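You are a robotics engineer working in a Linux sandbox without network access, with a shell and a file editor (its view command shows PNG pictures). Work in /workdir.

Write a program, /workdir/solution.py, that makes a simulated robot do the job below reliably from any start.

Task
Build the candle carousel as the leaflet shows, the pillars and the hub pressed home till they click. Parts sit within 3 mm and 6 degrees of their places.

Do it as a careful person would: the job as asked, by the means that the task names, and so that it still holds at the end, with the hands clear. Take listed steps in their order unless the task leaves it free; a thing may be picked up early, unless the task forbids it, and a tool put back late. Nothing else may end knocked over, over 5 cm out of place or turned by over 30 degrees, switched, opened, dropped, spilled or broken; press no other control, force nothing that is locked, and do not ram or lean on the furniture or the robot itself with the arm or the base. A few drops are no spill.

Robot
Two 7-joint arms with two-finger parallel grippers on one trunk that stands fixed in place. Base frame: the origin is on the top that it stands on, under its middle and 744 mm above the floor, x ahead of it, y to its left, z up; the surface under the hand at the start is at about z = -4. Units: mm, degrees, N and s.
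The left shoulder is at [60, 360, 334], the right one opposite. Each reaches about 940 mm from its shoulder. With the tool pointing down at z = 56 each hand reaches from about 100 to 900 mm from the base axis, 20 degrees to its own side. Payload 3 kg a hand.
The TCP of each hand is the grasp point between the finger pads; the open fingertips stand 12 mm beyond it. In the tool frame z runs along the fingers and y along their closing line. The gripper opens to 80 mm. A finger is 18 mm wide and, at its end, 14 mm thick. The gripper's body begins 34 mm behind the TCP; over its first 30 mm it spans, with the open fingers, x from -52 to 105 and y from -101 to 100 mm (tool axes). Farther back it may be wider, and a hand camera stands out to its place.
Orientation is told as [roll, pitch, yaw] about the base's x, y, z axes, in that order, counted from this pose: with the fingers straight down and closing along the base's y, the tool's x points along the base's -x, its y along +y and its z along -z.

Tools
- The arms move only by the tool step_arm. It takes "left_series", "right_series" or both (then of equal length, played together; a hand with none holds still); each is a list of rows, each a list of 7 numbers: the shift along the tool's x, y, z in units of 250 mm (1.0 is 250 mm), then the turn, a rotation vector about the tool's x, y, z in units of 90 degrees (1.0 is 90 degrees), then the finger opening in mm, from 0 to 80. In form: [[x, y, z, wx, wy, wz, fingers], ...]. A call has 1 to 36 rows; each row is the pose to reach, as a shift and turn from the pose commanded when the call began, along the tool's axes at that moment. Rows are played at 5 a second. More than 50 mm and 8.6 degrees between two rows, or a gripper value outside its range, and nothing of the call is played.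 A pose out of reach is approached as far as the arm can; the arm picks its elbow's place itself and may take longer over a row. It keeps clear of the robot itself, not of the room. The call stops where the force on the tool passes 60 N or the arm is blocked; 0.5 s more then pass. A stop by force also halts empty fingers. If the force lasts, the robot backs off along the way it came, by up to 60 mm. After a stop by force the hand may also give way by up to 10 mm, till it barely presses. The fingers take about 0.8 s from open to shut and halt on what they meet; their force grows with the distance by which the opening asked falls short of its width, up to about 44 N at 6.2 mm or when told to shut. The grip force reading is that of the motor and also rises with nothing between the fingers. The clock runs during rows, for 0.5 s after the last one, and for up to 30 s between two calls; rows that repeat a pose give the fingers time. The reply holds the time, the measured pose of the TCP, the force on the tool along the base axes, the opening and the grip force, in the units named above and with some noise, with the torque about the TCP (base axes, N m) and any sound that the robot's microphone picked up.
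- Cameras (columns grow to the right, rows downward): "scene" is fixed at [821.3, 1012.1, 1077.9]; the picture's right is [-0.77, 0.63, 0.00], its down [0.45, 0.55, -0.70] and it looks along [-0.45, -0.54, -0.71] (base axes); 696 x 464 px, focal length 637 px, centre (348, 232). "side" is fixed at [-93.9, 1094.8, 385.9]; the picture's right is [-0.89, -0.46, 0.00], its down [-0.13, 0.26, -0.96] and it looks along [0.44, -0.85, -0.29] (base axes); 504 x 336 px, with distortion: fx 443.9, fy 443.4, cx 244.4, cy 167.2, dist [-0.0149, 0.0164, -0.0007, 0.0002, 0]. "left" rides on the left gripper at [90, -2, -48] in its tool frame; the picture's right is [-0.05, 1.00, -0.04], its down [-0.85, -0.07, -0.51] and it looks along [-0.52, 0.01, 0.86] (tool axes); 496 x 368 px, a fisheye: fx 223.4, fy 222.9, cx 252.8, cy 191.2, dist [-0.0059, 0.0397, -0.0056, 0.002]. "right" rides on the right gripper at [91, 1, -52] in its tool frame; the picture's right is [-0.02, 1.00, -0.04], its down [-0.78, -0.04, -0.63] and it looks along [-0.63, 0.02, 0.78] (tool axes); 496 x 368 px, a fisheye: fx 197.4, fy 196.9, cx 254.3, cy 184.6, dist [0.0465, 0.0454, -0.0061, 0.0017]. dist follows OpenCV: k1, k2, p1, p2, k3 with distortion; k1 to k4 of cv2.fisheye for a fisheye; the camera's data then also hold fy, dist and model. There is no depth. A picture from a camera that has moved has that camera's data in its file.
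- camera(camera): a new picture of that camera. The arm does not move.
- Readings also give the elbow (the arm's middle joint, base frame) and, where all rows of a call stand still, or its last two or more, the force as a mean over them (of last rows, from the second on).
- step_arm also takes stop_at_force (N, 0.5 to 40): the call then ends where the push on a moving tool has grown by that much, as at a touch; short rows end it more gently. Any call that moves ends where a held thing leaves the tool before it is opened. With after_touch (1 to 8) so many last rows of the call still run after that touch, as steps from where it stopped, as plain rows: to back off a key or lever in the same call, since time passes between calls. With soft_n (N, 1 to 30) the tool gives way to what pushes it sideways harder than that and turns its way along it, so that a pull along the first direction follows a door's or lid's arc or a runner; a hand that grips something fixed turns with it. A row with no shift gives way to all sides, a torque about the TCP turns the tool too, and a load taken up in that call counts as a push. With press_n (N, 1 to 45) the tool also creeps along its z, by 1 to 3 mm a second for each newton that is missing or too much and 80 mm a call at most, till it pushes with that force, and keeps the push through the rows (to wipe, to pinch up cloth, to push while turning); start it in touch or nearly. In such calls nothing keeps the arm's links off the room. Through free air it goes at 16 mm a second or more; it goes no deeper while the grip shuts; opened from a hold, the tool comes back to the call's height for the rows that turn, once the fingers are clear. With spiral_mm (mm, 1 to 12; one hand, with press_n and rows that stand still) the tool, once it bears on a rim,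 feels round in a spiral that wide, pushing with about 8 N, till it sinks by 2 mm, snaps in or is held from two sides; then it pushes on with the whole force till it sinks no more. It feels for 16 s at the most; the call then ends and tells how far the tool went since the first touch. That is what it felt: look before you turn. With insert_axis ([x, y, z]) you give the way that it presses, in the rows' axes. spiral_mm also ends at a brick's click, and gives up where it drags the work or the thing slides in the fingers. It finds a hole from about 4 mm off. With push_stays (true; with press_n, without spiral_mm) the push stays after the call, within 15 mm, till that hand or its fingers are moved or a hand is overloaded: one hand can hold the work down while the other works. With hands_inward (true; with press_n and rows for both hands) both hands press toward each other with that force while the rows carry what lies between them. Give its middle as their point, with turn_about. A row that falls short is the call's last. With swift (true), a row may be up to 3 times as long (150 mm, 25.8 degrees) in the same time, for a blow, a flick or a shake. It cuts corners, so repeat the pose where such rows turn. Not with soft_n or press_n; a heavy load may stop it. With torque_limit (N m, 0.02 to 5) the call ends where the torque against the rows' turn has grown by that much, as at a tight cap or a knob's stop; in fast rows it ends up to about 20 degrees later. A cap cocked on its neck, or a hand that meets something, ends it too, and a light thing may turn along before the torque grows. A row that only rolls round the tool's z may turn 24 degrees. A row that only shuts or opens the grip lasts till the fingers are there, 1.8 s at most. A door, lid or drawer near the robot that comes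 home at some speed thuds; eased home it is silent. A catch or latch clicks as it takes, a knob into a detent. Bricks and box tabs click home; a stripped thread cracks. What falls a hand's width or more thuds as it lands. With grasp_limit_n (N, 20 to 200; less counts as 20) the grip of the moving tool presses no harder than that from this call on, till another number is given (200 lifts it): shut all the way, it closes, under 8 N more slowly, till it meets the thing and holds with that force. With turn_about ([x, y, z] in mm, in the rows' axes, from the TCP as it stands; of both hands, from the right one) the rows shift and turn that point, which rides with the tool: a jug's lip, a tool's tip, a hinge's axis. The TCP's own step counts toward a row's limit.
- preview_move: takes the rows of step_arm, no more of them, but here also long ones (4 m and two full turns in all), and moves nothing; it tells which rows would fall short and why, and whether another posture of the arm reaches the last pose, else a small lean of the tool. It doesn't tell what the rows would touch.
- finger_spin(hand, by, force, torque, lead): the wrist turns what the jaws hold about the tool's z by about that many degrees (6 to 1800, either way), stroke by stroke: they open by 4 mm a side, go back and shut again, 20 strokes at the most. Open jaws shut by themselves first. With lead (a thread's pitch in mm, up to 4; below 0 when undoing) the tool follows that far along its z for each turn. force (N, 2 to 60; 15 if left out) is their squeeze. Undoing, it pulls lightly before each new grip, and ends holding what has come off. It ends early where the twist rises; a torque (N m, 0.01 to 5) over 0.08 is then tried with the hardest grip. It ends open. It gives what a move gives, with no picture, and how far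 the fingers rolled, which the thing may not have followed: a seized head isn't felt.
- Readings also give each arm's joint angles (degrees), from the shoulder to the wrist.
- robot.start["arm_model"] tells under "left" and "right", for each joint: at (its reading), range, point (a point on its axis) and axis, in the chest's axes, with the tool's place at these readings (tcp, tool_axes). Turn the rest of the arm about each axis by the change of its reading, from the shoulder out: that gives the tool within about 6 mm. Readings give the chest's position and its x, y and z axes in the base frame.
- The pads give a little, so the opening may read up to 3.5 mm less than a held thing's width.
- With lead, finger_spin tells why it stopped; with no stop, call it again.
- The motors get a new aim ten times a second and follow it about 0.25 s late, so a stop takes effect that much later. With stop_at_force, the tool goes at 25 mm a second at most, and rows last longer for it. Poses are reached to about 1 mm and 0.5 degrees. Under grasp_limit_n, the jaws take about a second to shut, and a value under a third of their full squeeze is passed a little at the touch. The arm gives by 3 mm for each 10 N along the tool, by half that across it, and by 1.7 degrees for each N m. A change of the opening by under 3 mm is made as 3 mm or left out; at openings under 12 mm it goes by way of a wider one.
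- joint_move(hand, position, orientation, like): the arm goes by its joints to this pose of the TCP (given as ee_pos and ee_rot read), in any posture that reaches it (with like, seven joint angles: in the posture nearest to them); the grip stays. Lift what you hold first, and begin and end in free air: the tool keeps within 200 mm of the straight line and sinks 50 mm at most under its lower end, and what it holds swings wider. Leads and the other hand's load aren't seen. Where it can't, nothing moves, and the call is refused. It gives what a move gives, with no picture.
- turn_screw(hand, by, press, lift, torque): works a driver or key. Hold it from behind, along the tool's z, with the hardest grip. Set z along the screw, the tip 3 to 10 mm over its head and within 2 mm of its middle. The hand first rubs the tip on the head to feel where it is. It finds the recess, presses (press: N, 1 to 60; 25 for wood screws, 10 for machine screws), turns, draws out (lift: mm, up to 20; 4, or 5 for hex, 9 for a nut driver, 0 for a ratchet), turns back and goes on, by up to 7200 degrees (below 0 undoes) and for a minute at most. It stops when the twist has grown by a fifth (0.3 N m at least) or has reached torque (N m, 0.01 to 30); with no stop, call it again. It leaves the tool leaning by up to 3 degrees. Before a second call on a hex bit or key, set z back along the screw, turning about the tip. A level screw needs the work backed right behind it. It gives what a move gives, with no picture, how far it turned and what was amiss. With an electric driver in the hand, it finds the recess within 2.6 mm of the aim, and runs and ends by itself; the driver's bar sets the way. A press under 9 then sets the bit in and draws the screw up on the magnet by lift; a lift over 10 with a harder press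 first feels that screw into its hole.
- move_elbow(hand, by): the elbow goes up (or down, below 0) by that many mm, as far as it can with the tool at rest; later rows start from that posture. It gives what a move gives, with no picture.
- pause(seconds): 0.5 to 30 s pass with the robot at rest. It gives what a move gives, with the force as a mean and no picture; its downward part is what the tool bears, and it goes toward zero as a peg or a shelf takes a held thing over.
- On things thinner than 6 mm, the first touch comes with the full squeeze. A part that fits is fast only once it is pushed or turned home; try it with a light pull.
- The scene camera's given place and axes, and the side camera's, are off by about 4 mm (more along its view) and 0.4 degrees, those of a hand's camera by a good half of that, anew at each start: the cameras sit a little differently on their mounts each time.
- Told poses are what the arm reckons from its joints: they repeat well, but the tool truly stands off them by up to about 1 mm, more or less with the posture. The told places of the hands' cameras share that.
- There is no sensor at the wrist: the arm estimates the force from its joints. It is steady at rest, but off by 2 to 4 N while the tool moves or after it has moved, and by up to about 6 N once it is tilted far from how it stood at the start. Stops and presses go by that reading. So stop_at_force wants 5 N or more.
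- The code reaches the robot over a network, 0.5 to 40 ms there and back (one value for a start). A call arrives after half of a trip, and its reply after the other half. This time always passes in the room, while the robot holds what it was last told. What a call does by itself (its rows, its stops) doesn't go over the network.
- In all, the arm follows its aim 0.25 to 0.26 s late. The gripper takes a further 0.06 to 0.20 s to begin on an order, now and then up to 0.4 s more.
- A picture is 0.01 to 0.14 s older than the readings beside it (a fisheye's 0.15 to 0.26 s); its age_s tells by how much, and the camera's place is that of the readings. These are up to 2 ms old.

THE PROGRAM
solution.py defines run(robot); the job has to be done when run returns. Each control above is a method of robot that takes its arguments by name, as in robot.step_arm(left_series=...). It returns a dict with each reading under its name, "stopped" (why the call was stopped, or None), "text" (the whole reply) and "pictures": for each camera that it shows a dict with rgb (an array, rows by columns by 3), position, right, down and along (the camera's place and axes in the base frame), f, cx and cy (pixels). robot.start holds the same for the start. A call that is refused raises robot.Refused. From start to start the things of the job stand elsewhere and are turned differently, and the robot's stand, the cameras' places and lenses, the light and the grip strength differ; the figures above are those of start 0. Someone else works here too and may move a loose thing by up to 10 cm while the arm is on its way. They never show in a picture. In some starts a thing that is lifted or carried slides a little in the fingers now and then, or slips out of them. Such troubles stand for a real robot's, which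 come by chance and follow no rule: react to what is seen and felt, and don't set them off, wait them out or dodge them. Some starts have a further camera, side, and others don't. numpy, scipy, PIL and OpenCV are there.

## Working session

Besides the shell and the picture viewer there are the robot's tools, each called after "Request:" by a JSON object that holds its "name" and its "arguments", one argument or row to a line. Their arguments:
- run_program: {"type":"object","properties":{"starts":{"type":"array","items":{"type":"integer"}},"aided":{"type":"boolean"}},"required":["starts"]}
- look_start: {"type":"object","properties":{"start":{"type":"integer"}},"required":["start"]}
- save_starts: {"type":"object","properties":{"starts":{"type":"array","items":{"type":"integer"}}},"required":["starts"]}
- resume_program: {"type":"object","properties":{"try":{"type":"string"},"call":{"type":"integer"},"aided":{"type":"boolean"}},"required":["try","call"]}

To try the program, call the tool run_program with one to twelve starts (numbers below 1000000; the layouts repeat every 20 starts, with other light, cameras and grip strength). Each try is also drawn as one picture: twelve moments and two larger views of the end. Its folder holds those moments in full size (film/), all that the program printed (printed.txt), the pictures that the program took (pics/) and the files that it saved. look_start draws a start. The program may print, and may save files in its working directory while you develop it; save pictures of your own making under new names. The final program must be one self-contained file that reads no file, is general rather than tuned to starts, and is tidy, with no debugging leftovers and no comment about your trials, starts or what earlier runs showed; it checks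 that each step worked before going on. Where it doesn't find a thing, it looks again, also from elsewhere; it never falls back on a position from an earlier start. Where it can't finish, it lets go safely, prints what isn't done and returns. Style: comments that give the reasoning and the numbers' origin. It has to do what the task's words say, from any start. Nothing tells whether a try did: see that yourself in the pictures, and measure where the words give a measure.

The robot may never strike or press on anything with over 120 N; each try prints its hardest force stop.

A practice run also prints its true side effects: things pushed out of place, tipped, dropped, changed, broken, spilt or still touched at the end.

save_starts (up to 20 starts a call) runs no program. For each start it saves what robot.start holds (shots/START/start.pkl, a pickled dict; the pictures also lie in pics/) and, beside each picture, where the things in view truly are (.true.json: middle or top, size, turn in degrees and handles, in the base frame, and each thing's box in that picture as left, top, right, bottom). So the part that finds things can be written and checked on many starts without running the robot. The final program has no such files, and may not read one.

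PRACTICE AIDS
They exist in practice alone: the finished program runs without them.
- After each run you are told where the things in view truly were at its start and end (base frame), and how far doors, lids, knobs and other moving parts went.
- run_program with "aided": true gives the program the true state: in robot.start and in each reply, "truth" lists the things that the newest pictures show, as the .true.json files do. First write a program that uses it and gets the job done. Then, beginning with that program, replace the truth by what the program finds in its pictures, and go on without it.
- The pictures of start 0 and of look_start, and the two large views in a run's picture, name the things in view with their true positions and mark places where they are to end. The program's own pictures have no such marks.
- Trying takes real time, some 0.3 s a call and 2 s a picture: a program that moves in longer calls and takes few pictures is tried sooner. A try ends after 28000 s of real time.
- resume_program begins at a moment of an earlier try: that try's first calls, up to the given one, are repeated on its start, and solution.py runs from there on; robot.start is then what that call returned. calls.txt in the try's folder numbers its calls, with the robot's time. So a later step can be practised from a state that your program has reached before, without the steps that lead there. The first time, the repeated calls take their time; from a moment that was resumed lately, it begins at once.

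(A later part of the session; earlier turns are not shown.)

```bash
cd /workdir && cat dev/hooks.py | cut -c1-260; ls -t dev | head -30
```

```text
# ======================= DEV HOOKS =======================
import pickle, sys, time, traceback, base64, zlib, io, os, builtins
np.set_printoptions(suppress=True, precision=2, linewidth=200)
class Rec:
    def __init__(s, robot, n0=0):
        s.r=robot; s.start=robot.start; s.Refused=robot.Refused; s.log=[('start',None,robot.start)]; s.n=n0; s.clock=0; s.truth=robot.start.get('truth')
    def __getattr__(s, name):
        def f(**k):
            s.n+=1
            try: o=getattr(s.r,name)(**k)
            except s.Refused as e: s.log.append((name,k,str(e))); raise
            if name!='camera': o={a:b for a,b in o.items() if a not in('pictures','truth')}
            else: s.truth=o.get('truth'); o['pictures'][k['camera']]['n']=s.n
            s.clock=o.get('clock',s.clock); s.log.append((name,k,o))
            extra=[l for l in o['text'].split('\n') if l.startswith('heard')]
            if o.get('stopped') or extra: D('>>',name,o.get('stopped'),extra)
            return o
        return f
REC=None; SNAPS={}; SIGHTS=[]
def D(*a): builtins.print(f'[{REC.n} {REC.clock:.0f}s]',*a)
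def print(*a): D('!!',*a)
def P(T): return f'{T[:3,3].round(1)} lean {lean_of(T):.1f} yaw {bearing(T[:3,0]):.1f}'
def wrapm(cls,name):
    def deco(f):
        old=getattr(cls,name); setattr(cls,name,lambda s,*a,**k:f(old,s,*a,**k))
    return deco
TN={'carousel base':'base','spindle':'spindle','carousel disc':'disc','fir tree':'tree','toadstool':'toadstool','wooden bell':'bell','three-armed crown':'crown','vane':'vane','small red candle':'candle'}
def TR(thing):
    c=[t for t in REC.truth or [] if TN.get(t['name'])==thing.kind]
    if not c: return ''
    t=min(c,key=lambda t:norm(vec(*t['centre'])-thing.middle)); return f"| true mid-mine {(vec(*t['centre'])-thing.middle).round(1)} foot {t['foot_top_z'][0]} tilt {t['tilt']} yaw {t['yaw']}"
@wrapm(View,'__init__')
def _(old,s,camera,picture,opening): old(s,camera,picture,opening); s.n=picture.get('n')
@wrapm(Sighting,'__init__')
def _(old,s,members,views,guess,*a,**k):
    old(s,members,views,guess,*a,**k); s.views=views; Sighting.last=s
def keep(tag,S):
    if os.environ.get('REPLAY'): SIGHTS.append((REC.n,tag,S))
@wrapm(Builder,'sight')
def _(old,s,thing,views,*a,**k):
    T=thing.pose; S=None
    try: S=old(s,thing,views,*a,**k); return S
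    finally:
        S=S or Sighting.last; keep(thing.kind,S)
        D('  sight',thing.kind,f'agr {S.agreement:.2f} n {S.count} d',(S.pose-T)[:3,3].round(1),'rot',turn_of(S.pose[:3,:3]@T[:3,:3].T).round(1),('in seat '+P(inverse(thing.seat.pose)@S.pose)) if thing.seat else '',TR(thing))
@wrapm(Builder,'sits_right')
def _(old,s,thing,views,*a,**k):
    ok,S=old(s,thing,views,*a,**k); keep(thing.kind,S)
    D('  check' if ok else '!! check',thing.kind,f'agr {S.agreement:.2f} n {S.count}','in seat '+P(inverse(thing.seat.pose)@S.pose),TR(thing)); return ok,S
@wrapm(Builder,'sight_held')
def _(old,s,view,*a,**k):
    arm=s.arm; th=arm.held; T=th.local; S=None
    try: S=old(s,view,*a,**k); return S
    finally:
        S=S or Sighting.last; keep('held '+th.kind,S); L=inverse(view.tool)@S.pose; M=L@inverse(T)
        D('  held' if len(S.views)<2 else '!! side',th.kind,f'agr {S.agreement:.2f} n {S.count} tcp',M[:3,3].round(1),'rot',turn_of(M[:3,:3]).round(1),'foot',(L-T)[:3,3].round(1),'w',arm.width,TR(th))
@wrapm(Arm,'feel')
def _(old,s,goal,*a,**k):
    F=s.force; r=old(s,goal,*a,**k); D('  feel','miss',(s.pose-goal)[:3,3].round(1),'dF',(s.force-F).round(1)); return r
for nm in ('pick','place'):
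    @wrapm(Builder,nm)
    def _(old,s,stand,*grip,nm=nm):
        a=stand.arm; D(nm.upper(),(a.held or stand.subject).kind,a.name,stand.tool[:3,3].round(),f'yaw {wrap(bearing(stand.tool[:3,1])-90):.0f} tilt {np.degrees(np.arcsin(stand.tool[2,0])):.0f} cost {stand.cost:.1f} q',stand.posture.round(),f'cpu {time.process
        r=old(s,stand,*grip)
        if nm=='pick': D('  width',a.width,'exp',round(grip[0].width*s.world.scale,1))
        return r
@wrapm(Builder,'press')
def _(old,s,arm,*a):
    z=arm.pose[2,3]; n=len(REC.log); T=arm.pose
    try: return old(s,arm,*a)
    finally: D('  press',[(round(float(o[arm.name+'_ee_pos'][2]-z),1),round(o[arm.name+'_wrist_force'][2])) for _,_,o in REC.log[n-1:] if arm.name+'_ee_pos' in o],(arm.pose-T)[:3,3].round(1),arm.force)
@wrapm(Lookout,'adopt')
def _(old,s,T,size):
    old(s,T,size); D('  adopt',P(T),'scale',round(s.world.scale,4),[(inverse(a.camera.told)@a.camera.mount)[:3,3].round(1) for a in s.arms],TR(s.world.the('base')))
@wrapm(World,'search')
def _(old,s,kind,*a,**k):
    t=time.process_time(); r=old(s,kind,*a,**k); D('  search',kind,k,[(P(S.pose),round(float(S.agreement),2)) if s.surveyed else S.pose[:3,3].round().tolist() for S in r],f'{time.process_time()-t:.1f}s'); return r
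@wrapm(World,'rack_has_risen')
def _(old,s,thing,*a):
    r=old(s,thing,*a); D('  rack',thing.kind,r); return r
class Pk(pickle.Pickler):
    def persistent_id(s,o):
        if isinstance(o,Rec): return 'REC'
        if isinstance(o,type) and globals().get(o.__name__) is o and o.__module__==Thing.__module__: return o.__name__
class Un(pickle.Unpickler):
    def persistent_load(s,k):
        if k=='Source': Source.__new__.__defaults__=(None,)
        if k=='Grip': return type('G5',(Grip,),{'__new__':lambda c,*a:Grip(*a[:5])})
        return globals()[k]
def snap(b):
    for a in b.arms: a._hands.clear()
    f=io.BytesIO(); Pk(f).dump(b); return zlib.compress(f.getvalue())
class Stop(BaseException): pass
@wrapm(Builder,'slide_tray')
def _(old,s,path,back):
    SNAPS[REC.n]=snap(s); D('SLIDE',P(s.world.the('tray').pose),[(T-s.world.the('tray').pose)[:2,3].round() for T in path]); return old(s,path,back)
@wrapm(Builder,'free_vanes')
def _(old,s,seats):
    SNAPS[REC.n]=snap(s)
    if seats[0].kind==STOP_AT: raise Stop()
    return old(s,seats)
@wrapm(Builder,'__init__')
def _(old,s,robot):
    global BUILDER
    BUILDER=s
    if not RESUME: return old(s,robot)
    s.__dict__=Un(io.BytesIO(zlib.decompress(base64.b64decode(RESUME[1])))).load().__dict__; Lookout.survey=lambda s:None
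    upgrade(s)
def upgrade(s):
    w=s.world
    for o,d in [(s,dict(tray_way_back=None)),(w,dict(failures=[]))]+[(a,dict(refused=False,known_width=a.width,barred=np.zeros((0,4)))) for a in s.arms]+[(t.shape,dict(scale=1)) for t in w.things]+[(t,dict(clutter=np.zeros((0,3)),stages=[t.seat] if t.seat and 
        for k,v in d.items(): o.__dict__.setdefault(k,v)
    w.resize(w.scale)
    if s.source:
        for g in [SIDE_GRIP,*sum(FOOT_GRIPS.values(),[])]:
            if repr(g)==repr(s.source.grip): s.source=s.source._replace(grip=g)
    if not w.all('tray'):
        v=min((t for t in w.all('vane') if t.parent is None),key=lambda t:t.pose[0,3]); yaw=bearing(v.pose[:3,0])+90
        w.things.append(Thing('tray',w.shapes['tray'],upright(vec(*v.pose[:2,3],w.table)+polar(125*w.scale,yaw),yaw)))
    w.__dict__.setdefault('right_edge',w.the('tray').skin[:,1].min()-200)
real_run=run
def run(robot):
    global REC
    REC=Rec(robot,RESUME[0] if RESUME else 0)
    try: real_run(REC); D('RETURNED')
    except Stop: D('STOPPED')
    except Exception: builtins.print(traceback.format_exc()[-1200:])
    if not os.environ.get('REPLAY'):
        pickle.dump(REC.log,open('log.pkl','wb')); pickle.dump(SNAPS,open('snaps.pkl','wb')); builtins.print(' '*3000)
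t113.py
x_tree3.py
kinsim.py
t112.py
t111.py
x_tree2.py
t110.py
t109.py
t108.py
t107.py
t106.py
t105.py
t104.py
t103.py
t102.py
t101.py
x_stage.py
hooks.py
t100.py
t91.py
t90.py
t80.py
t79.py
t78.py
t77.py
t76.py
t75.py
t74.py
t73.py
t72.py
```

```bash
cd /workdir && cat > dev/t114.py <<'E'
import sys,pickle,time,re,glob,os,io,zlib; sys.path.insert(0,'dev')
from snapl import load
G,b=load('068_start608402',335); globals().update({k:v for k,v in G.items() if k not in('print','__name__')})
for d in sorted(glob.glob('runs/06[38]_*')):
    if not os.path.exists(d+'/log.pkl'): continue
    log=pickle.load(open(d+'/log.pkl','rb')); snaps=pickle.load(open(d+'/snaps.pkl','rb'))
    pics={p['n']:p for n,k,o in log if n=='camera' for p in o['pictures'].values()}
    txt=open(d+'/printed.txt').read()
    for m in re.finditer(r'\[(\d+) \d+s\] PLACE (toadstool|bell|tree).*\n(?:.*\n)*?\[(\d+) \d+s\] +(held|!! side) (\w+) agr ([\d.]+).* w ([\d.]+)((?:.*\n)*?).*check',txt):
        n0=int(m[1]); b=Un(io.BytesIO(zlib.decompress(snaps[n0]))).load(); arm=b.arm; th=arm.held
        n=min(k for k in pics if k>n0); view=View(arm.camera,pics[n],float(m[7])); arm.pose=view.tool
        view.load=[(th.shape,th.pose)]
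        taken=view.tool@b.source.local; others=[*b.world.solids(),(view.hand,view.tool)]
        about=view.tool@pose(axes=turn((0,bearing(b.source.local[[2,0],2]),0)))
        fit=lambda g,dd: Sighting([(th.shape,np.eye(4))],[view],g,dd,others,about)
        s0=fit(taken,(1,.7,.4,.7,1.5,0))
        s1=likeliest(fit(nudged(taken,vec(0,0,0,r,0,0),about),(1,.7,.4,2,1.5,0)) for r in (0,-5,5))
        def show(s):
            M=inverse(about)@s.pose@inverse(taken)@about
            return f'{s.agreement:.2f} rot {turn_of(M[:3,:3])[:2].round(1)} foot {(about[:3,:3].T@(s.pose-taken)[:3,3]).round(1)}'
        print(d[-6:],n,th.kind[:4],b.source.grip.point[2],'probes',m[8].count('feel miss'),show(s0),'|',show(s1))
E
python3 dev/t114.py | sed 's/  */ /g'
```

```text
164102 292 tree 33.5 probes 1 0.00 rot [ 0. -0.] foot [0. 0. 0.] | 0.00 rot [-5. 0.] foot [ 0. -3.7 0.2]Traceback (most recent call last):
  File "/workdir/dev/t114.py", line 10, in <module>
    n0=int(m[1]); b=Un(io.BytesIO(zlib.decompress(snaps[n0]))).load(); arm=b.arm; th=arm.held
                                                  ~~~~~^^^^
KeyError: 408
```

```bash
cd /workdir && sed -n 63,72p src/h_arm.py; sed -i 's/n0=int(m\[1\]); b=Un/n0=int(m[1])\n        if n0 not in snaps: continue\n        b=Un/' dev/t114.py; python3 dev/t114.py | sed 's/  */ /g'
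```

```text
    def look(self):
        self.call("pause", seconds=0.5)  # a picture is up to 0.26 s older than its readings
        view = View(self.camera, self.robot.camera(camera=self.name)["pictures"][self.name], self.width)
        view.load = self.riders(self.pose)[1:] + [(finger_shape(self.other.width), self.other.pose)]
        return view

    def line(self, path, speed=150.0, dwell=0, **options):
        """Moves straight to a pose, or through a list of them, at speed (mm/s), then stands for dwell rows."""
        stops = [np.eye(4), *(inverse(self.pose) @ np.reshape(path, (-1, 4, 4)))]
        rows = []
164102 292 tree 33.5 probes 1 0.00 rot [ 0. -0.] foot [0. 0. 0.] | 0.00 rot [-5. 0.] foot [ 0. -3.7 0.2]
164102 448 bell 39 probes 1 0.90 rot [-0.2 0.3] foot [ 0.2 -0.7 -0.1] | 0.91 rot [0.3 0.2] foot [ 0.3 -0.5 -0.1]
153291 237 bell 39 probes 1 0.70 rot [-0. -0.1] foot [-0.6 0.1 -0.1] | 0.68 rot [-0.8 0. ] foot [-0.7 -0.4 -0. ]
153291 278 toad 41 probes 1 0.94 rot [-0. 0.2] foot [0.2 0.6 0.1] | 0.94 rot [-0.1 0.2] foot [0.2 0.6 0.1]
153291 314 tree 48 probes 1 0.37 rot [ 0. -0.] foot [ 0.4 -0. 0. ] | 0.47 rot [ 2. -0.3] foot [0.6 1. 0. ]
264312 206 tree 48 probes 1 0.37 rot [0.2 0.5] foot [-0.9 0.5 -0. ] | 0.39 rot [3.4 1. ] foot [-1.6 2.3 0.1]
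264312 244 toad 41 probes 1 0.84 rot [ 0.2 -0.1] foot [ 0.1 0.4 -0.1] | 0.84 rot [ 0.3 -0.1] foot [ 0.1 0.4 -0.1]
264312 274 bell 39 probes 1 0.83 rot [ 0.2 -1.2] foot [ 0.1 1. -0.1] | 0.84 rot [-1.3 -1. ] foot [ 0. 0.2 -0.1]
264312 309 bell 39 probes 1 0.91 rot [-0.1 -0.2] foot [ 0.2 0.2 -0. ] | 0.92 rot [ 0.1 -0.1] foot [ 0.2 0.2 -0. ]
375333 214 tree 24 probes 1 0.95 rot [-0.2 -0.2] foot [ 0. -0.2 -0.1] | 0.96 rot [-0.3 -0.1] foot [-0. -0.2 -0.1]
375333 274 bell 39 probes 1 0.93 rot [-0.2 0.1] foot [-1. 0.2 -0.3] | 0.93 rot [-0.3 0.1] foot [-1. 0.2 -0.3]
375333 308 toad 41 probes 1 0.97 rot [ 0.1 -0.1] foot [ 0.4 -0.1 -0.2] | 0.97 rot [-0. -0.2] foot [ 0.4 -0.2 -0.2]
486354 212 bell 39 probes 1 0.83 rot [0. 0.1] foot [-0.4 0.3 -0. ] | 0.83 rot [0.4 0.2] foot [-0.5 0.6 -0. ]
486354 251 tree 24 probes 1 0.94 rot [0.1 0. ] foot [-0.4 0.1 -0.1] | 0.94 rot [0. 0.] foot [-0.4 0. -0.1]
486354 283 toad 41 probes 1 0.86 rot [ 0.2 -0. ] foot [ 0.3 0.6 -0.2] | 0.87 rot [ 0.4 -0. ] foot [ 0.3 0.7 -0.2]
508186 207 toad 41 probes 1 0.87 rot [0.2 0. ] foot [ 0.3 -0.4 0. ] | 0.87 rot [0.3 0. ] foot [ 0.3 -0.4 0. ]
508186 241 bell 39 probes 1 0.79 rot [-0.2 -0.1] foot [ 0.2 -0.7 -0. ] | 0.79 rot [-0.6 -0.1] foot [ 0.2 -0.9 -0. ]
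508186 276 tree 48 probes 1 0.93 rot [-0.2 -0.2] foot [ 0.2 0.3 -0. ] | 0.93 rot [-0.3 -0.2] foot [0.2 0.3 0. ]
597375 219 tree 31 probes 1 0.90 rot [0.1 0. ] foot [ 0.2 -0.1 0.1] | 0.91 rot [0.4 0. ] foot [0.3 0.1 0.1]
597375 255 bell 39 probes 1 0.89 rot [ 0.2 -0.9] foot [ 0.8 1.2 -0. ] | 0.91 rot [ 0.7 -0.9] foot [ 0.8 1.5 -0. ]
597375 294 toad 41 probes 1 0.97 rot [ 0.3 -0.2] foot [ 0.2 1. -0.1] | 0.97 rot [ 0.5 -0.2] foot [ 0.2 1.1 -0.1]
597375 329 bell 39 probes 1 0.92 rot [0.2 0.4] foot [-0.6 -0. -0.1] | 0.94 rot [0.7 0.4] foot [-0.6 0.2 -0. ]
608402 340 toad 41 probes 7 0.72 rot [-0.2 0.9] foot [-1. 0.5 -0.2] | 0.87 rot [-6.8 -0. ] foot [-0.3 -4.2 -0. ]
619207 209 toad 41 probes 1 0.91 rot [-0.1 0. ] foot [ 0.5 -0.1 0. ] | 0.93 rot [ 0.2 -0. ] foot [0.5 0.1 0. ]
619207 245 bell 39 probes 1 0.53 rot [0. 0.6] foot [-0.7 0.3 0. ] | 0.68 rot [4.2 0.4] foot [-0.5 2.7 0.1]
619207 287 tree 48 probes 1 0.89 rot [-0.2 0.2] foot [-0.4 -0.4 -0. ] | 0.91 rot [-0.5 0.1] foot [-0.4 -0.6 -0. ]
719422 262 toad 41 probes 1 0.85 rot [-0. 0.1] foot [-0.1 -0.3 0.1] | 0.88 rot [ 1. -0.1] foot [0.1 0.4 0.1]
719422 294 tree 24 probes 1 0.91 rot [0.2 0.1] foot [-0.1 0.1 -0.1] | 0.93 rot [0.4 0.1] foot [-0.1 0.2 -0.1]
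719422 327 bell 39 probes 1 0.89 rot [ 0.1 -0.1] foot [ 0.6 0.2 -0. ] | 0.89 rot [ 0.1 -0.1] foot [ 0.6 0.3 -0. ]
720228 210 toad 41 probes 1 0.91 rot [0. 0.5] foot [-0.4 -0.1 -0. ] | 0.92 rot [1.2 0.5] foot [-0.4 0.7 -0. ]
720228 242 tree 31 probes 1 0.91 rot [-0.2 0.2] foot [ 0.4 -0.1 0. ] | 0.92 rot [-0.4 0.2] foot [ 0.4 -0.2 -0. ]
720228 278 bell 39 probes 1 0.55 rot [-0.1 0.3] foot [-0.7 -0.5 -0. ] | 0.76 rot [ 2.9 -1.1] foot [0.5 1.3 0. ]
831249 210 tree 24 probes 1 0.95 rot [ 0.1 -0. ] foot [ 0.1 0.1 -0.1] | 0.95 rot [ 0.2 -0.1] foot [ 0.1 0.3 -0.1]
831249 244 bell 39 probes 1 0.92 rot [0.1 0.3] foot [-0. -0.2 -0.1] | 0.93 rot [-0.4 0.3] foot [-0. -0.3 -0.1]
831249 280 toad 41 probes 1 0.94 rot [0.1 0. ] foot [ 0.2 -0.3 -0.1] | 0.95 rot [0.2 0. ] foot [ 0.2 -0.2 -0.1]
942270 237 tree 24 probes 1 0.94 rot [-0.1 -0.2] foot [ 0.3 -0.2 -0.2] | 0.94 rot [-0.1 -0.2] foot [ 0.3 -0.2 -0.2]
942270 273 bell 39 probes 1 0.88 rot [-0. 0.3] foot [ 0.2 -0.2 -0. ] | 0.89 rot [-0. 0.3] foot [ 0.2 -0.2 -0. ]
942270 311 toad 41 probes 1 0.93 rot [-0.2 0. ] foot [-0. 0.1 -0.3] | 0.93 rot [-0.1 0. ] foot [-0. 0.1 -0.3]
```

```bash
cd /workdir && cp -r src /tmp/src_068 && cat > dev/t115.py <<'E'
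"sight_held of figures on recorded views"
import sys,pickle,time,re,glob,os,io,zlib; sys.path.insert(0,'dev')
from snapl import load
G,b=load('068_start608402',335); globals().update({k:v for k,v in G.items() if k not in('print','__name__')})
G['D']=lambda *a:None
for d in sorted(glob.glob('runs/0[67]*_*')):
    if not os.path.exists(d+'/log.pkl') or d<'runs/068': continue
    log=pickle.load(open(d+'/log.pkl','rb')); snaps=pickle.load(open(d+'/snaps.pkl','rb'))
    pics={p['n']:(c,p) for n,k,o in log if n=='camera' for c,p in o['pictures'].items()}
    txt=open(d+'/printed.txt').read()
    for m in re.finditer(r'\[(\d+) \d+s\] PLACE (toadstool|bell|tree).*\n\[(\d+) \d+s\] +(held|!! side) (\w+) agr ([\d.]+).* w ([\d.]+)((?:.*\n)*?).*check',txt):
        n0=int(m[1])
        if n0 not in snaps: continue
        b=Un(io.BytesIO(zlib.decompress(snaps[n0]))).load(); arm=b.arm; th=arm.held
        n=min(k for k in pics if k>n0); view=View(arm.camera,pics[n][1],float(m[7])); arm.pose=view.tool; arm.width=float(m[7])
        view.load=[(th.shape,th.pose)]; side=[]; asked=[]
        if m[4]!='held':
            side=[View(arm.other.camera,pics[int(m[3])][1],arm.other.width)]; side[0].load=[(finger_shape(arm.width),arm.pose)]
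        arm.other.look_across=lambda p:(asked.append(1),side)[1]
        taken=view.tool@b.source.local; about=view.tool@pose(axes=turn((0,bearing(b.source.local[[2,0],2]),0)))
        try: s=b.sight_held(view)
        except Failed as e: print(d[-6:],n,th.kind,e); continue
        M=inverse(about)@s.pose@inverse(taken)@about
        if asked or side: print(d[-6:],n,th.kind[:4],'probes',m[8].count('feel miss'),'asked',len(asked),'had',len(side),f'{s.agreement:.2f} rot {turn_of(M[:3,:3])[:2].round(1)} foot {(about[:3,:3].T@(s.pose-taken)[:3,3]).round(1)}')
E
python3 dev/t115.py; python3 - <<'E'
import sys; sys.path.insert(0,'dev')
from ed import *
sub('k_','''            """It may have slid down or turned, but only between the flat pads."""
            down = view.tool[:3, :3] @ unit(-view.tool[2, :3] * (1, 0, 1))
            hunted = (hunt(thing.shape, views, shifted(taken, down * slide), (2.5, 0, 3, 0, 5, spin), about, others)
                      for slide in range(0, 37, 6))
            return max((fit(T, (2, 0.7, 2, 0.7, 3, spin)) for T in (taken, *hunted)), key=merit)
''','''            """It may have slid down or turned between the flat pads; a figure's round head may also roll across."""
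            down, roll = view.tool[:3, :3] @ unit(-view.tool[2, :3] * (1, 0, 1)), 3 * (thing.kind in SPOTS)
            hunted = (hunt(thing.shape, views, shifted(taken, down * slide), (2.5, 0, 3, roll, 5, spin), about, others)
                      for slide in range(0, 37, 6))
            return max((fit(T, (2, 0.7, 2, max(roll, 0.7), 3, spin)) for T in (taken, *hunted)), key=merit)
''')
E
echo; python3 dev/t115.py
```

```text
153291 237 bell probes 1 asked 1 had 0 0.84 rot [0.3 1.5] foot [ 0.9  0.4 -6.5]Traceback (most recent call last):
  File "/workdir/dev/t115.py", line 18, in <module>
    side=[View(arm.other.camera,pics[int(m[3])][1],arm.other.width)]; side[0].load=[(finger_shape(arm.width),arm.pose)]
                                ~~~~^^^^^^^^^^^
KeyError: 318
Traceback (most recent call last):
  File "/workdir/dev/t115.py", line 18, in <module>
    side=[View(arm.other.camera,pics[int(m[3])][1],arm.other.width)]; side[0].load=[(finger_shape(arm.width),arm.pose)]
                                ~~~~^^^^^^^^^^^
KeyError: 318
```

```bash
cd /workdir && python3 - <<'E'
s=open('dev/t115.py').read()
s=s.replace("""side=[View(arm.other.camera,pics[int(m[3])][1],arm.other.width)]; side[0].load=[(finger_shape(arm.width),arm.pose)]""",
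"""side=[View(arm.other.camera,p,arm.other.width) for k,(c,p) in pics.items() if n<k<=int(m[3]) and c!=arm.name]
            for v in side: v.load=[(finger_shape(arm.width),arm.pose)]""")
open('dev/t115.py','w').write(s)
E
python3 dev/t115.py; echo OLD; cp src/k_build.py /tmp/k_new.py; cp /tmp/src_068/k_build.py src/; python3 dev/t115.py; cp /tmp/k_new.py src/k_build.py
```

```text
153291 237 bell probes 1 asked 1 had 0 0.84 rot [0.3 1.5] foot [ 0.9  0.4 -6.5]
153291 314 tree probes 1 asked 1 had 1 0.57 rot [0. 0.] foot [0.2 0.1 0. ]
264312 206 tree probes 1 asked 1 had 1 0.67 rot [ 1.1 -2.1] foot [-0.5  1.1 -1. ]
264312 244 toad probes 1 asked 1 had 0 0.84 rot [ 0.2 -0.1] foot [ 0.1  0.4 -0.1]
608402 340 toad probes 7 asked 1 had 0 0.88 rot [-6.8 -0. ] foot [ 0.3 -4.1 -2.2]
619207 245 bell probes 1 asked 1 had 1 0.86 rot [-0.5  0.7] foot [ 1.2 -0.1 -4.8]
720228 278 bell probes 1 asked 1 had 1 0.90 rot [ 0.1 -0.4] foot [ 0.  -0.3 -0.4]
OLD
153291 314 tree probes 1 asked 1 had 1 0.57 rot [0. 0.] foot [0.2 0.1 0. ]
264312 206 tree probes 1 asked 1 had 1 0.65 rot [ 0.3 -1.8] foot [-0.7  0.8 -1.1]
619207 245 bell probes 1 asked 1 had 1 0.82 rot [-0.1  4.4] foot [ 0.9 -0.1 -9.7]
720228 278 bell probes 1 asked 1 had 1 0.90 rot [ 0.1 -0.4] foot [ 0.  -0.3 -0.4]
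```

```bash
cd /workdir && dev/pp.sh 068_start619207 232 268; dev/pp.sh 068_start153291 226 258; sed -n 92,112p src/h_arm.py; grep -n "def likely_places" -A40 src/f_vision.py
```

```text
[232 325s] feel miss [-0.1 -0.4 0. ] dF [-1.2 -1. -1.3]
[234 326s] sight bell agr 0.97 n 110 d [0.2 0. 0.6] rot [-0. -0. -0.] 
[239 331s] width 17.0 exp 18.9
[239 331s] PLACE bell left [417. -98. 91.] yaw -98 tilt 44 cost 19.3 q [ 61. 41. -0. 89. -26. 87. -26.] cpu 69
[249 346s] !! side bell agr 0.82 n 31 tcp [-9.3 -0. 4.8] rot [0.1 4.4 0.1] foot [-7.1 -0.1 6.6] w 17.0 
[249 346s] sight disc agr 0.92 n 345 d [-0.1 -0.3 -0.3] rot [ 0.1 -0.1 0. ] in seat [-0.4 -0.5 -0.4] lean 2.8 yaw 121.0 
[255 351s] held bell agr 0.88 n 31 tcp [-0. 0. -0.1] rot [0. 0.2 0. ] foot [ 0.1 -0. 0. ] w 17.0 
[255 351s] sight disc agr 0.91 n 742 d [ 0. 0.1 -0.1] rot [-0. 0. -0.] in seat [-0.5 -0.5 -0.5] lean 2.8 yaw 121.0 
[260 356s] feel miss [ 0.7 -0.2 0.4] dF [-1.2 0. 1.3]
[264 359s] sight disc agr 0.80 n 472 d [0. 0.2 0.3] rot [-0.1 0.6 0.6] in seat [-0.4 -0.3 -0.2] lean 2.2 yaw 121.6 
[264 359s] check bell agr 0.94 n 47 in seat [-0. -0.2 -0.1] lean 0.4 yaw -96.0 
[264 359s] sight spindle agr 0.90 n 39 d [-0.2 0.3 -0.2] rot [-1. -0.5 39.5] in seat [ 0. 0.2 -0.2] lean 1.6 yaw -0.0 
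[267 369s] PICK tree right [287. 284. 50.] yaw -96 tilt 20 cost 2.8 q [ 57. 37. 13. 111. -7. 14. -191.] cpu 74
 
[226 321s] sight bell agr 0.97 n 102 d [0.3 0.1 1.7] rot [ 0.1 -0. -0. ] 
[232 327s] width 16.6 exp 18.7
[232 327s] PLACE bell left [290. 40. 90.] yaw 142 tilt 42 cost 14.3 q [ 54. -0. -1. 156. -149. 19. -18.] cpu 63
[237 336s] held bell agr 0.70 n 30 tcp [0.5 0.1 0.5] rot [ 0. -0.1 0. ] foot [0.4 0.1 0.5] w 16.6 
[237 336s] sight disc agr 0.97 n 245 d [-0.9 -1. -0.4] rot [ 0.6 -0.2 0.2] in seat [-0.3 -0.2 -0.4] lean 0.6 yaw -119.6 
[249 352s] !! side bell agr 0.78 n 65 tcp [-1.5 -0.1 1. ] rot [0.1 0. 0.1] foot [-1.5 -0.1 1.1] w 16.6 
[249 352s] sight disc agr 0.98 n 495 d [-0.2 0.1 -0.1] rot [0.1 0.1 0.1] in seat [-0.3 -0.2 -0.4] lean 0.7 yaw -119.6 
[252 356s] feel miss [ 0.2 -0.2 0.9] dF [0.2 2. 1.5]
[256 359s] sight disc agr 0.82 n 341 d [0.2 0.6 0.2] rot [-4.3 -0.2 0.3] in seat [ 0.1 0.3 -0.2] lean 3.7 yaw -119.2 
[256 359s] check bell agr 0.93 n 43 in seat [-0. 0. -0.2] lean 0.7 yaw 6.0 
[256 359s] sight spindle agr 0.85 n 38 d [-0.2 -0.5 0.2] rot [-2.3 -0.7 0.1] in seat [-0.4 -0.2 -0.2] lean 2.4 yaw -63.6 
[256 359s] PICK toadstool left [242. 348. 41.] yaw -36 tilt 36 cost 0.2 q [ 13. -3. 4. 166. -14. 52. -7.] cpu 79
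 
    def feel(self, goal, speed=25.0, force=7):
        """A slow straight move that ends at a touch; tells by how many mm it fell short.

        The force reading is off by up to 4 N in motion, so a touch counts only if it comes again in its place.
        """
        for _ in range(4):
            before = self.pose
            if not self.line(goal, speed, stop_at_force=force)["stopped"] or norm((self.pose - before)[:3, 3]) < 1.5:
                break
        return norm((goal - self.pose)[:3, 3])

    def settle(self, goal, carried=np.eye(4)):
        """Brings a frame that rides on the tool to goal, mending what the joints' friction leaves over."""
        free = self.force
        self.move(goal @ inverse(carried), 100)
        for _ in range(3):
            miss = goal[:3, 3] - (self.pose @ carried)[:3, 3]
            if (norm(miss[:2]) < 0.25 and abs(miss[2]) < 0.6) or norm(self.force - free) > 9:
                break
            self.move(shifted(self.pose, miss))

353:def likely_places(shape, views, stances, centre, span):
354-    """Poses within span (x, y) of centre at which the views show the shape's paints, the likeliest first.
355-
356-    Each of the stances, poses over the origin, is tried at every point of a 3 mm grid.
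357-    """
358-    step = 3.0 if shape.radius < 200 else 9.0
359-    standing = all(lean_of(stance) < 10 for stance in stances)  # else the holes in its top may not show
360-    core = [(point, paint) for point, paint in shape.core if standing or paint != PAINT["dark"]]
361-    cores = np.array([apply(stance, [point for point, _ in core]) for stance in stances])
362-    xs, ys = (np.arange(-half, half, step) for half in span + np.abs(cores[..., :2]).max((0, 1)))
363-    cells = (grid(xs, ys, [0]) + vec(*centre[:2], 0)).reshape(len(xs), -1, 3)
364-    levels, paints = 5 * np.round(cores[..., 2] / 5), np.array([paint for _, paint in core])
365-    layers = {}  # how much of a paint the views show over each cell, at one level
366-    for level in np.unique(levels):
367-        wanted = np.unique(paints[(levels == level).any(0)])
368-        amounts, weights = 0, 0.05
369-        for view in views:
370-            pixels = view.pixels(cells + level * UP)
371-            weight = view.shows(pixels) * (300 / norm(cells - view.eye)) ** 4  # near views count most
372-            amounts += weight * np.array([View.sample(view.patches(paint), pixels) for paint in wanted])
373-            weights += weight
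374-        layers.update({(level, paint): np.float32(amount / weights) for paint, amount in zip(wanted, amounts)})
375-    best, which = np.zeros(cells.shape[:2]), np.zeros(cells.shape[:2], int)
376-    for index, points in enumerate(cores):
377-        score = sum(np.roll(layers[level, paint], (round(-x / step), round(-y / step)), (0, 1))
378-                    for (x, y, _), level, paint in zip(points, levels[index], paints))
379-        which[score > best] = index
380-        best = np.maximum(best, score)
381-    peaks = (best == ndimage.maximum_filter(best, 7)) & (best > 0.1 * len(core))
382-    peaks &= (np.abs(cells[..., :2] - centre[:2]) < span).all(-1)
383-    return [shifted(stances[which[peaks][k]], cells[peaks][k]) for k in np.argsort(-best[peaks])[:200]]
```

```bash
cd /workdir && python3 - <<'E'
import sys; sys.path.insert(0,'dev')
from ed import *
sub('g_','''        beds = [(0, ground) for ground in (3, 14, 26, 38)] + [(slope, 3) for slope in (-3.5, -2, -1, 1, 2, 3.5)]
''','''        grounds = 3, 14, 26, 38, 55  # the trays, their rims, the racks and the base, its cups, the mounted disc
        beds = [(0, ground) for ground in grounds] + [(slope, 3) for slope in (-3.5, -2, -1, 1, 2, 3.5)]
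''')
sub('k_','''        """Lowers the held part from one pose toward another; where it meets a rim, it tries a little aside."""
''','''        """Lowers the held part from one pose toward another; tells whether it had to try aside to get past a rim."""
''')
sub('k_','''(outside - inside)[2, 3] - 4):
                return
''','''(outside - inside)[2, 3] - 4):
                return bool(ahead or aside)
''')
sub('k_','''        else:
            self.enter(arm, over(seat.depth + 2.5, threaded), over(-1.5))
''','''        elif self.enter(arm, over(seat.depth + 2.5, threaded), over(-1.5)) and thing.kind in SPOTS:
            self.sight(seat.owner, [arm.look()])  # the disc spins freely, so a peg may dodge a push
            if norm((thing.pose - seat.pose)[:2, 3]) > 6:
                arm.move(above, 50)
                raise Failed("it went down beside its peg")
''')
E
cat > dev/x_ondisc.py <<'E'
def real_run(robot):
    b=Builder(robot); w=b.world; th=w.the('toadstool'); arm=b.arm
    th.attach(None); th.pose=b.seats['toadstool',SPOTS['toadstool'][1]].pose; th.lost=True; arm.opening=34
    arm.call('pause',seconds=0.5); b.sight(w.the('disc'),[arm.look()])
    b.build()
E
sed -n 1,58p src/h_arm.py; python3 dev/build.py resume=068_start608402:335 extra=dev/x_ondisc.py stop=candle
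```

```text
# ---------------------------------------------------------------------------
# An arm: its readings, its clearance from things, and moves that keep that clearance
# ---------------------------------------------------------------------------
CAMERA_POST = np.array([(20, 0, 40, 65), (-20, 0, 200, 45), (-60, 0, 360, 45)], float)  # between the shoulders
BERTH = 50  # the robot lets its arms come no closer to each other
WRIST_BERTH = 270  # nor a wrist to the other shoulder
GAZE = unit(vec(-0.4, 0, 1))  # along it, in the tool's frame, the camera looks well past the fingers
TRAVEL_GAP = 22  # kept from everything on the way, where the path is known less well than at its ends


class Arm:
    def __init__(self, robot, name, world):
        self.robot, self.name, self.world = robot, name, world
        self.side = 1 if name == "left" else -1
        self.other = None
        self.rest = pose((240, 690 * self.side, 470), tool_axes(60 * self.side))  # out of the other arm's way
        start = robot.start
        chest = pose(start["chest position"], np.array(start["chest axes"], float).T)
        self.chain = Chain(start["arm_model"][name], chest)
        self.read(start)
        self.opening, self.heard = 80.0, set()
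        self.known_width = 0.0  # the opening when the held part was last seen
        self.camera = Camera(start["pictures"][name], self.pose)
        self.refused = False  # since the last arrival, the robot has found no way to some point
        self.barred = np.zeros((0, 4))  # a ball round that point
        self._hands = {}

    def read(self, reply):
        axes = Rotation.from_euler("xyz", reply[self.name + "_ee_rot"], degrees=True).as_matrix()
        self.pose = pose(reply[self.name + "_ee_pos"], axes @ FINGERS_DOWN)
        self.joints = vec(*reply[self.name + "_joint angles"])
        self.force = vec(*reply[self.name + "_wrist_force"])
        self.width = reply[self.name + "_gripper_width"]

    def call(self, control, **arguments):
        try:
            reply = getattr(self.robot, control)(**arguments)
        except self.robot.Refused as refusal:
            raise Refused(f"{control} was refused: {refusal}") from None
        self.read(reply)
        self.other.read(reply)
        self.heard |= set(re.findall("[a-z]+", str(reply.get("heard", ""))))
        holder = self.other if self.other.held else self
        thing = holder.held
        # The thinnest part, the spindle, reads 3.5 to 6 mm, and the fingers may shut on it when another part leaves.
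        if thing and holder.width < (8 if thing.kind in THREADED else 2):
            thing.attach(None)
            thing.lost, thing.stages = True, []
            holder.grip(holder.known_width + 4)
            raise Slipped(f"the {thing.kind} left the fingers")
        return reply

    @property
    def held(self):
        return next((thing for thing in self.world.things if thing.parent is self), None)

2657 lines
```

Request:
{"name": "resume_program", "arguments": {
  "try": "068_start608402",
  "call": 392
}}

```text
start 608402: the program ran to its end; ended at 684 s after 100 calls; force stops 0; side effects: none; picture: runs/069_start608402/film.png
truly, at the start (base frame, mm): carousel base middle [368.0, 30.0, 20.0], turned -81.0 degrees; spindle middle [478.0, 236.0, 106.0], turned -87.0 degrees; carousel disc middle [292.0, 244.0, 19.0], turned -8.0 degrees; fir tree middle [250.0, 397.0, 33.0], turned -27.0 degrees; toadstool middle [241.0, 318.0, 26.0], turned 119.0 degrees; wooden bell middle [299.0, 367.0, 27.0], turned 170.0 degrees; three-armed crown middle [471.0, -229.0, 25.0], turned -90.0 degrees; vane middle [290.0, -355.0, 27.0], turned -90.0 degrees; vane middle [338.0, -354.0, 27.0], turned -90.0 degrees; vane middle [386.0, -354.0, 27.0], turned -90.0 degrees; vane middle [433.0, -354.0, 27.0], turned -90.0 degrees; vane middle [481.0, -354.0, 27.0], turned -90.0 degrees; vane middle [529.0, -353.0, 27.0], turned -90.0 degrees; small red candle middle [383.0, 371.0, 38.0], turned -171.0 degrees; small red candle middle [361.0, 337.0, 38.0], turned 164.0 degrees; small red candle middle [388.0, 280.0, 38.0], turned 102.0 degrees
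truly, at the end (base frame, mm): carousel base middle [368.0, 30.0, 20.0], turned -81.0 degrees; spindle middle [368.0, 33.0, 122.0], turned -115.0 degrees; carousel disc middle [368.0, 31.0, 64.0], turned 58.0 degrees; fir tree middle [250.0, 397.0, 33.0], turned -27.0 degrees; toadstool middle [381.0, 74.0, 74.0], turned -81.0 degrees; wooden bell middle [298.0, 367.0, 27.0], turned 170.0 degrees; three-armed crown middle [471.0, -229.0, 25.0], turned -90.0 degrees; vane middle [290.0, -355.0, 27.0], turned -90.0 degrees; vane middle [338.0, -354.0, 27.0], turned -90.0 degrees; vane middle [386.0, -354.0, 27.0], turned -90.0 degrees; vane middle [433.0, -354.0, 27.0], turned -90.0 degrees; vane middle [481.0, -354.0, 27.0], turned -90.0 degrees; vane middle [529.0, -353.0, 27.0], turned -90.0 degrees; small red candle middle [383.0, 371.0, 38.0], turned -171.0 degrees; small red candle middle [361.0, 337.0, 38.0], turned 164.0 degrees; small red candle middle [388.0, 280.0, 38.0], turned 102.0 degrees
```

```bash
cd /workdir && dev/pp.sh 069_start608402 0 9999; cat > dev/t116.py <<'E'
import sys,pickle,time; sys.path.insert(0,'dev')
from snapl import load
G,b=load('068_start608402',335); globals().update({k:v for k,v in G.items() if k not in('print','__name__')})
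log=pickle.load(open('runs/068_start608402/log.pkl','rb'))
pics={p['n']:(c,p) for n,k,o in log if n=='camera' for c,p in o['pictures'].items()}
print([k for k in pics if 380<k<410])
w=b.world; th=w.the('toadstool'); arm=b.arm
V=lambda ns:[View(arm.camera,pics[n][1],34.) for n in ns]
th.attach(None); th.pose=b.seats['toadstool',SPOTS['toadstool'][1]].pose; th.lost=True
b.sight(w.the('disc'),V([382,387,392]))
views=V([k for k in pics if 392<k<=400]); last=vec(*th.middle[:2],w.table+20)
T=pose(vec(381,74,74),w.the('disc').pose[:3,:3])@pose(-th.shape.middle)
s=w.sight_loose('toadstool',views,T); print('true',P(s.pose),s.agreement,s.count,w.is_free(th.shape,s.pose))
print(np.round(th.shape.rests,2)[:40].tolist())
for g in likely_places(th.shape,views,w.tumbles('toadstool'),last,150)[:25]: print(apply(g,th.shape.middle).round(),round(lean_of(g)),w.is_free(th.shape,g))
t=time.time(); print(b.lookout.locate(th,views,last,150,0.72),P(th.pose),time.time()-t)
E
python3 dev/t116.py; grep -n "def rests" -B2 -A16 src/d_solid.py
```

```text
[338 512s] sight disc agr 0.83 n 362 d [-0.4 0.4 0.2] rot [-3.2 1.3 18.4] in seat [ 0.2 -0.2 0.2] lean 3.4 yaw 18.3 
[345 519s] search toadstool {} [] 3.4s
[345 519s] search toadstool {'fallen': True} [] 4.5s
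[351 534s] search toadstool {} [] 4.7s
[351 534s] search toadstool {'fallen': True} [] 6.3s
[379 579s] search toadstool {} [] 5.5s
[379 579s] search toadstool {'fallen': True} [] 10.4s
[407 629s] search toadstool {} [] 6.2s
[407 629s] search toadstool {'fallen': True} [] 13.0s
[435 684s] search toadstool {} [] 6.1s
[435 684s] search toadstool {'fallen': True} [] 15.7s
[435 684s] !! Setback with the bell or toadstool or tree: the toadstool was not found
Traceback (most recent call last):
 File "solution.py", line 2645, in run
 try: real_run(REC); D('RETURNED')
 ~~~~~~~~^^^^^
 File "solution.py", line 2656, in real_run
 b.build()
 ~~~~~~~^^
 File "solution.py", line 2063, in build
 self.lookout.find_lost(self.arm)
 ~~~~~~~~~~~~~~~~~~~~~~^^^^^^^^^^
 File "solution.py", line 1988, in find_lost
 raise Missing(f"the {thing.kind} was not found")
<run_path>.Missing: the toadstool was not found

 
[382, 387, 392, 396, 400, 403, 406]
[0 0s]   sight base agr 0.94 n 1050 d [-0.7  1.  -0. ] rot [-0.   0.   0.1]  
[0 0s]   sight disc agr 0.85 n 1021 d [-0.6  1.4  0.1] rot [-3.   1.8 18.2] in seat [0.3 0.2 0.1] lean 3.5 yaw 18.2 
true [379.6  72.8  50.7] lean 3.7 yaw 57.5 0.8783707244136685 97 True
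[[0.0, 1.0, -0.1], [-0.0, -1.0, -0.1], [-0.97, 0.22, -0.09], [-0.97, -0.22, -0.09], [0.97, -0.22, -0.09], [0.97, 0.22, -0.09], [-0.43, -0.9, -0.08], [-0.43, 0.9, -0.08], [0.43, 0.9, -0.08], [0.43, -0.9, -0.08], [-0.78, 0.62, -0.08], [0.78, -0.62, -0.08], [0.78, 0.62, -0.08], [-0.78, -0.62, -0.08], [0.0, 0.0, 1.0], [-0.0, -0.0, -1.0]]
[359.  77.  49.] 85 False
[323.  98.  19.] 115 False
[371.  47.  66.] 85 False
[359.  20.  66.] 85 False
[395.  65.  66.] 85 True
[425.  50.  23.] 55 False
[344. -16.  37.] 85 True
[350. -43.  21.] 128 False
[428.  35.  25.] 150 False
[338. -46.  23.] 55 False
[350. -28.  25.] 150 False
[440.  35.  23.] 138 False
[311.  86.  24.] 53 False
[446.  47.  23.] 55 False
[392.  86.  66.] 85 True
[374.  26.  49.] 85 False
[320.  17.  49.] 85 False
[323.  44.  66.] 85 True
[377. -16.  49.] 85 False
[275.   5.  23.] 138 True
[362. 122.  23.] 138 True
[269.  23.  19.] 115 True
[422. -52.  14.] 85 True
[410. -55.  26.] 15 True
[389. 122.  19.] 115 True
[0 0s]   search toadstool {} [] 2.9s
[0 0s]   search toadstool {'fallen': True} [] 4.7s
False [379.3  60.8  53.4] lean 0.0 yaw 69.3 7.824649810791016
93-
94-    @cached_property
95:    def rests(self):
96-        """The directions, at least 20 degrees apart, that point down when the shape has come to rest on a floor."""
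97-        points, found = self.skin - self.skin.mean(0), []
98-        planes = ConvexHull(points).equations
99-        around = np.array([turn(polar(tip, angle)) @ UP for tip in (4, 15) for angle in range(0, 360, 30)])
100-        for plane in planes[np.argsort(-planes[:, 3])]:
101-            down, height = plane[:3], -plane[3]
102-            # It rests where no small turn would lower its middle.
103-            lowest = (points @ turn_onto(UP, down + 1e-6) @ around.T).max(0).min()
104-            if lowest > height - 0.2 and all(down @ other < 0.94 for other in found):
105-                found.append(down)
106-        return found
107-
108-    def creases(self, eye, spacing):
109-        """Points and tangents of all lines that may be an outline as seen from eye."""
110-        lines = [spread(a, b, spacing) for a, b in self.edges]
111-        lines += [self._ring(*rim, spacing) for rim in self.rims]
```

```bash
cd /workdir && cp /tmp/src_068/g_world.py src/ && python3 - <<'E'
import sys; sys.path.insert(0,'dev')
from ed import *
sub('j_','''        seen = likeliest([*(world.sight_loose''','''        elif thing.kind in SPOTS:  # it may stand on the disc, beside its peg
            guesses += [hunt(thing.shape, views[:4], shifted(thing.pose, aside), (5, 5, 2, 2, 2, 0), pose(thing.middle))
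                        for aside in grid((-12, 0, 12), (-12, 0, 12), [0])]
        seen = likeliest([*(world.sight_loose''')
E
python3 dev/t116.py | tail -3;  python3 dev/build.py resume=068_start608402:335 extra=dev/x_ondisc.py stop=candle
```

```text
[269.  23.  19.] 115 True
[0 0s]   search toadstool {} [] 3.0s
True [379.6  72.8  50.7] lean 3.7 yaw 69.3 4.911786317825317
2659 lines
```

Request:
{"name": "resume_program", "arguments": {
  "try": "068_start608402",
  "call": 392
}}

```text
start 608402: the program ran to its end; ended at 660 s after 111 calls; force stops 0; side effects: the hand isn't clear of cc spindle; picture: runs/070_start608402/film.png
truly, at the start (base frame, mm): carousel base middle [368.0, 30.0, 20.0], turned -81.0 degrees; spindle middle [478.0, 236.0, 106.0], turned -87.0 degrees; carousel disc middle [292.0, 244.0, 19.0], turned -8.0 degrees; fir tree middle [250.0, 397.0, 33.0], turned -27.0 degrees; toadstool middle [241.0, 318.0, 26.0], turned 119.0 degrees; wooden bell middle [299.0, 367.0, 27.0], turned 170.0 degrees; three-armed crown middle [471.0, -229.0, 25.0], turned -90.0 degrees; vane middle [290.0, -355.0, 27.0], turned -90.0 degrees; vane middle [338.0, -354.0, 27.0], turned -90.0 degrees; vane middle [386.0, -354.0, 27.0], turned -90.0 degrees; vane middle [433.0, -354.0, 27.0], turned -90.0 degrees; vane middle [481.0, -354.0, 27.0], turned -90.0 degrees; vane middle [529.0, -353.0, 27.0], turned -90.0 degrees; small red candle middle [383.0, 371.0, 38.0], turned -171.0 degrees; small red candle middle [361.0, 337.0, 38.0], turned 164.0 degrees; small red candle middle [388.0, 280.0, 38.0], turned 102.0 degrees
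truly, at the end (base frame, mm): carousel base middle [368.0, 30.0, 20.0], turned -81.0 degrees; spindle middle [365.0, 29.0, 122.0], turned -116.0 degrees; carousel disc middle [367.0, 30.0, 64.0], turned 58.0 degrees; fir tree middle [394.0, 11.0, 84.0], turned -24.0 degrees; toadstool middle [368.0, 63.0, 77.0], turned -68.0 degrees; wooden bell middle [337.0, 14.0, 76.0], turned 33.0 degrees; three-armed crown middle [471.0, -229.0, 25.0], turned -90.0 degrees; vane middle [290.0, -355.0, 27.0], turned -90.0 degrees; vane middle [338.0, -354.0, 27.0], turned -90.0 degrees; vane middle [386.0, -354.0, 27.0], turned -90.0 degrees; vane middle [433.0, -354.0, 27.0], turned -90.0 degrees; vane middle [481.0, -354.0, 27.0], turned -90.0 degrees; vane middle [529.0, -353.0, 27.0], turned -90.0 degrees; small red candle middle [383.0, 371.0, 38.0], turned -171.0 degrees; small red candle middle [361.0, 337.0, 38.0], turned 164.0 degrees; small red candle middle [388.0, 280.0, 38.0], turned 102.0 degrees
```

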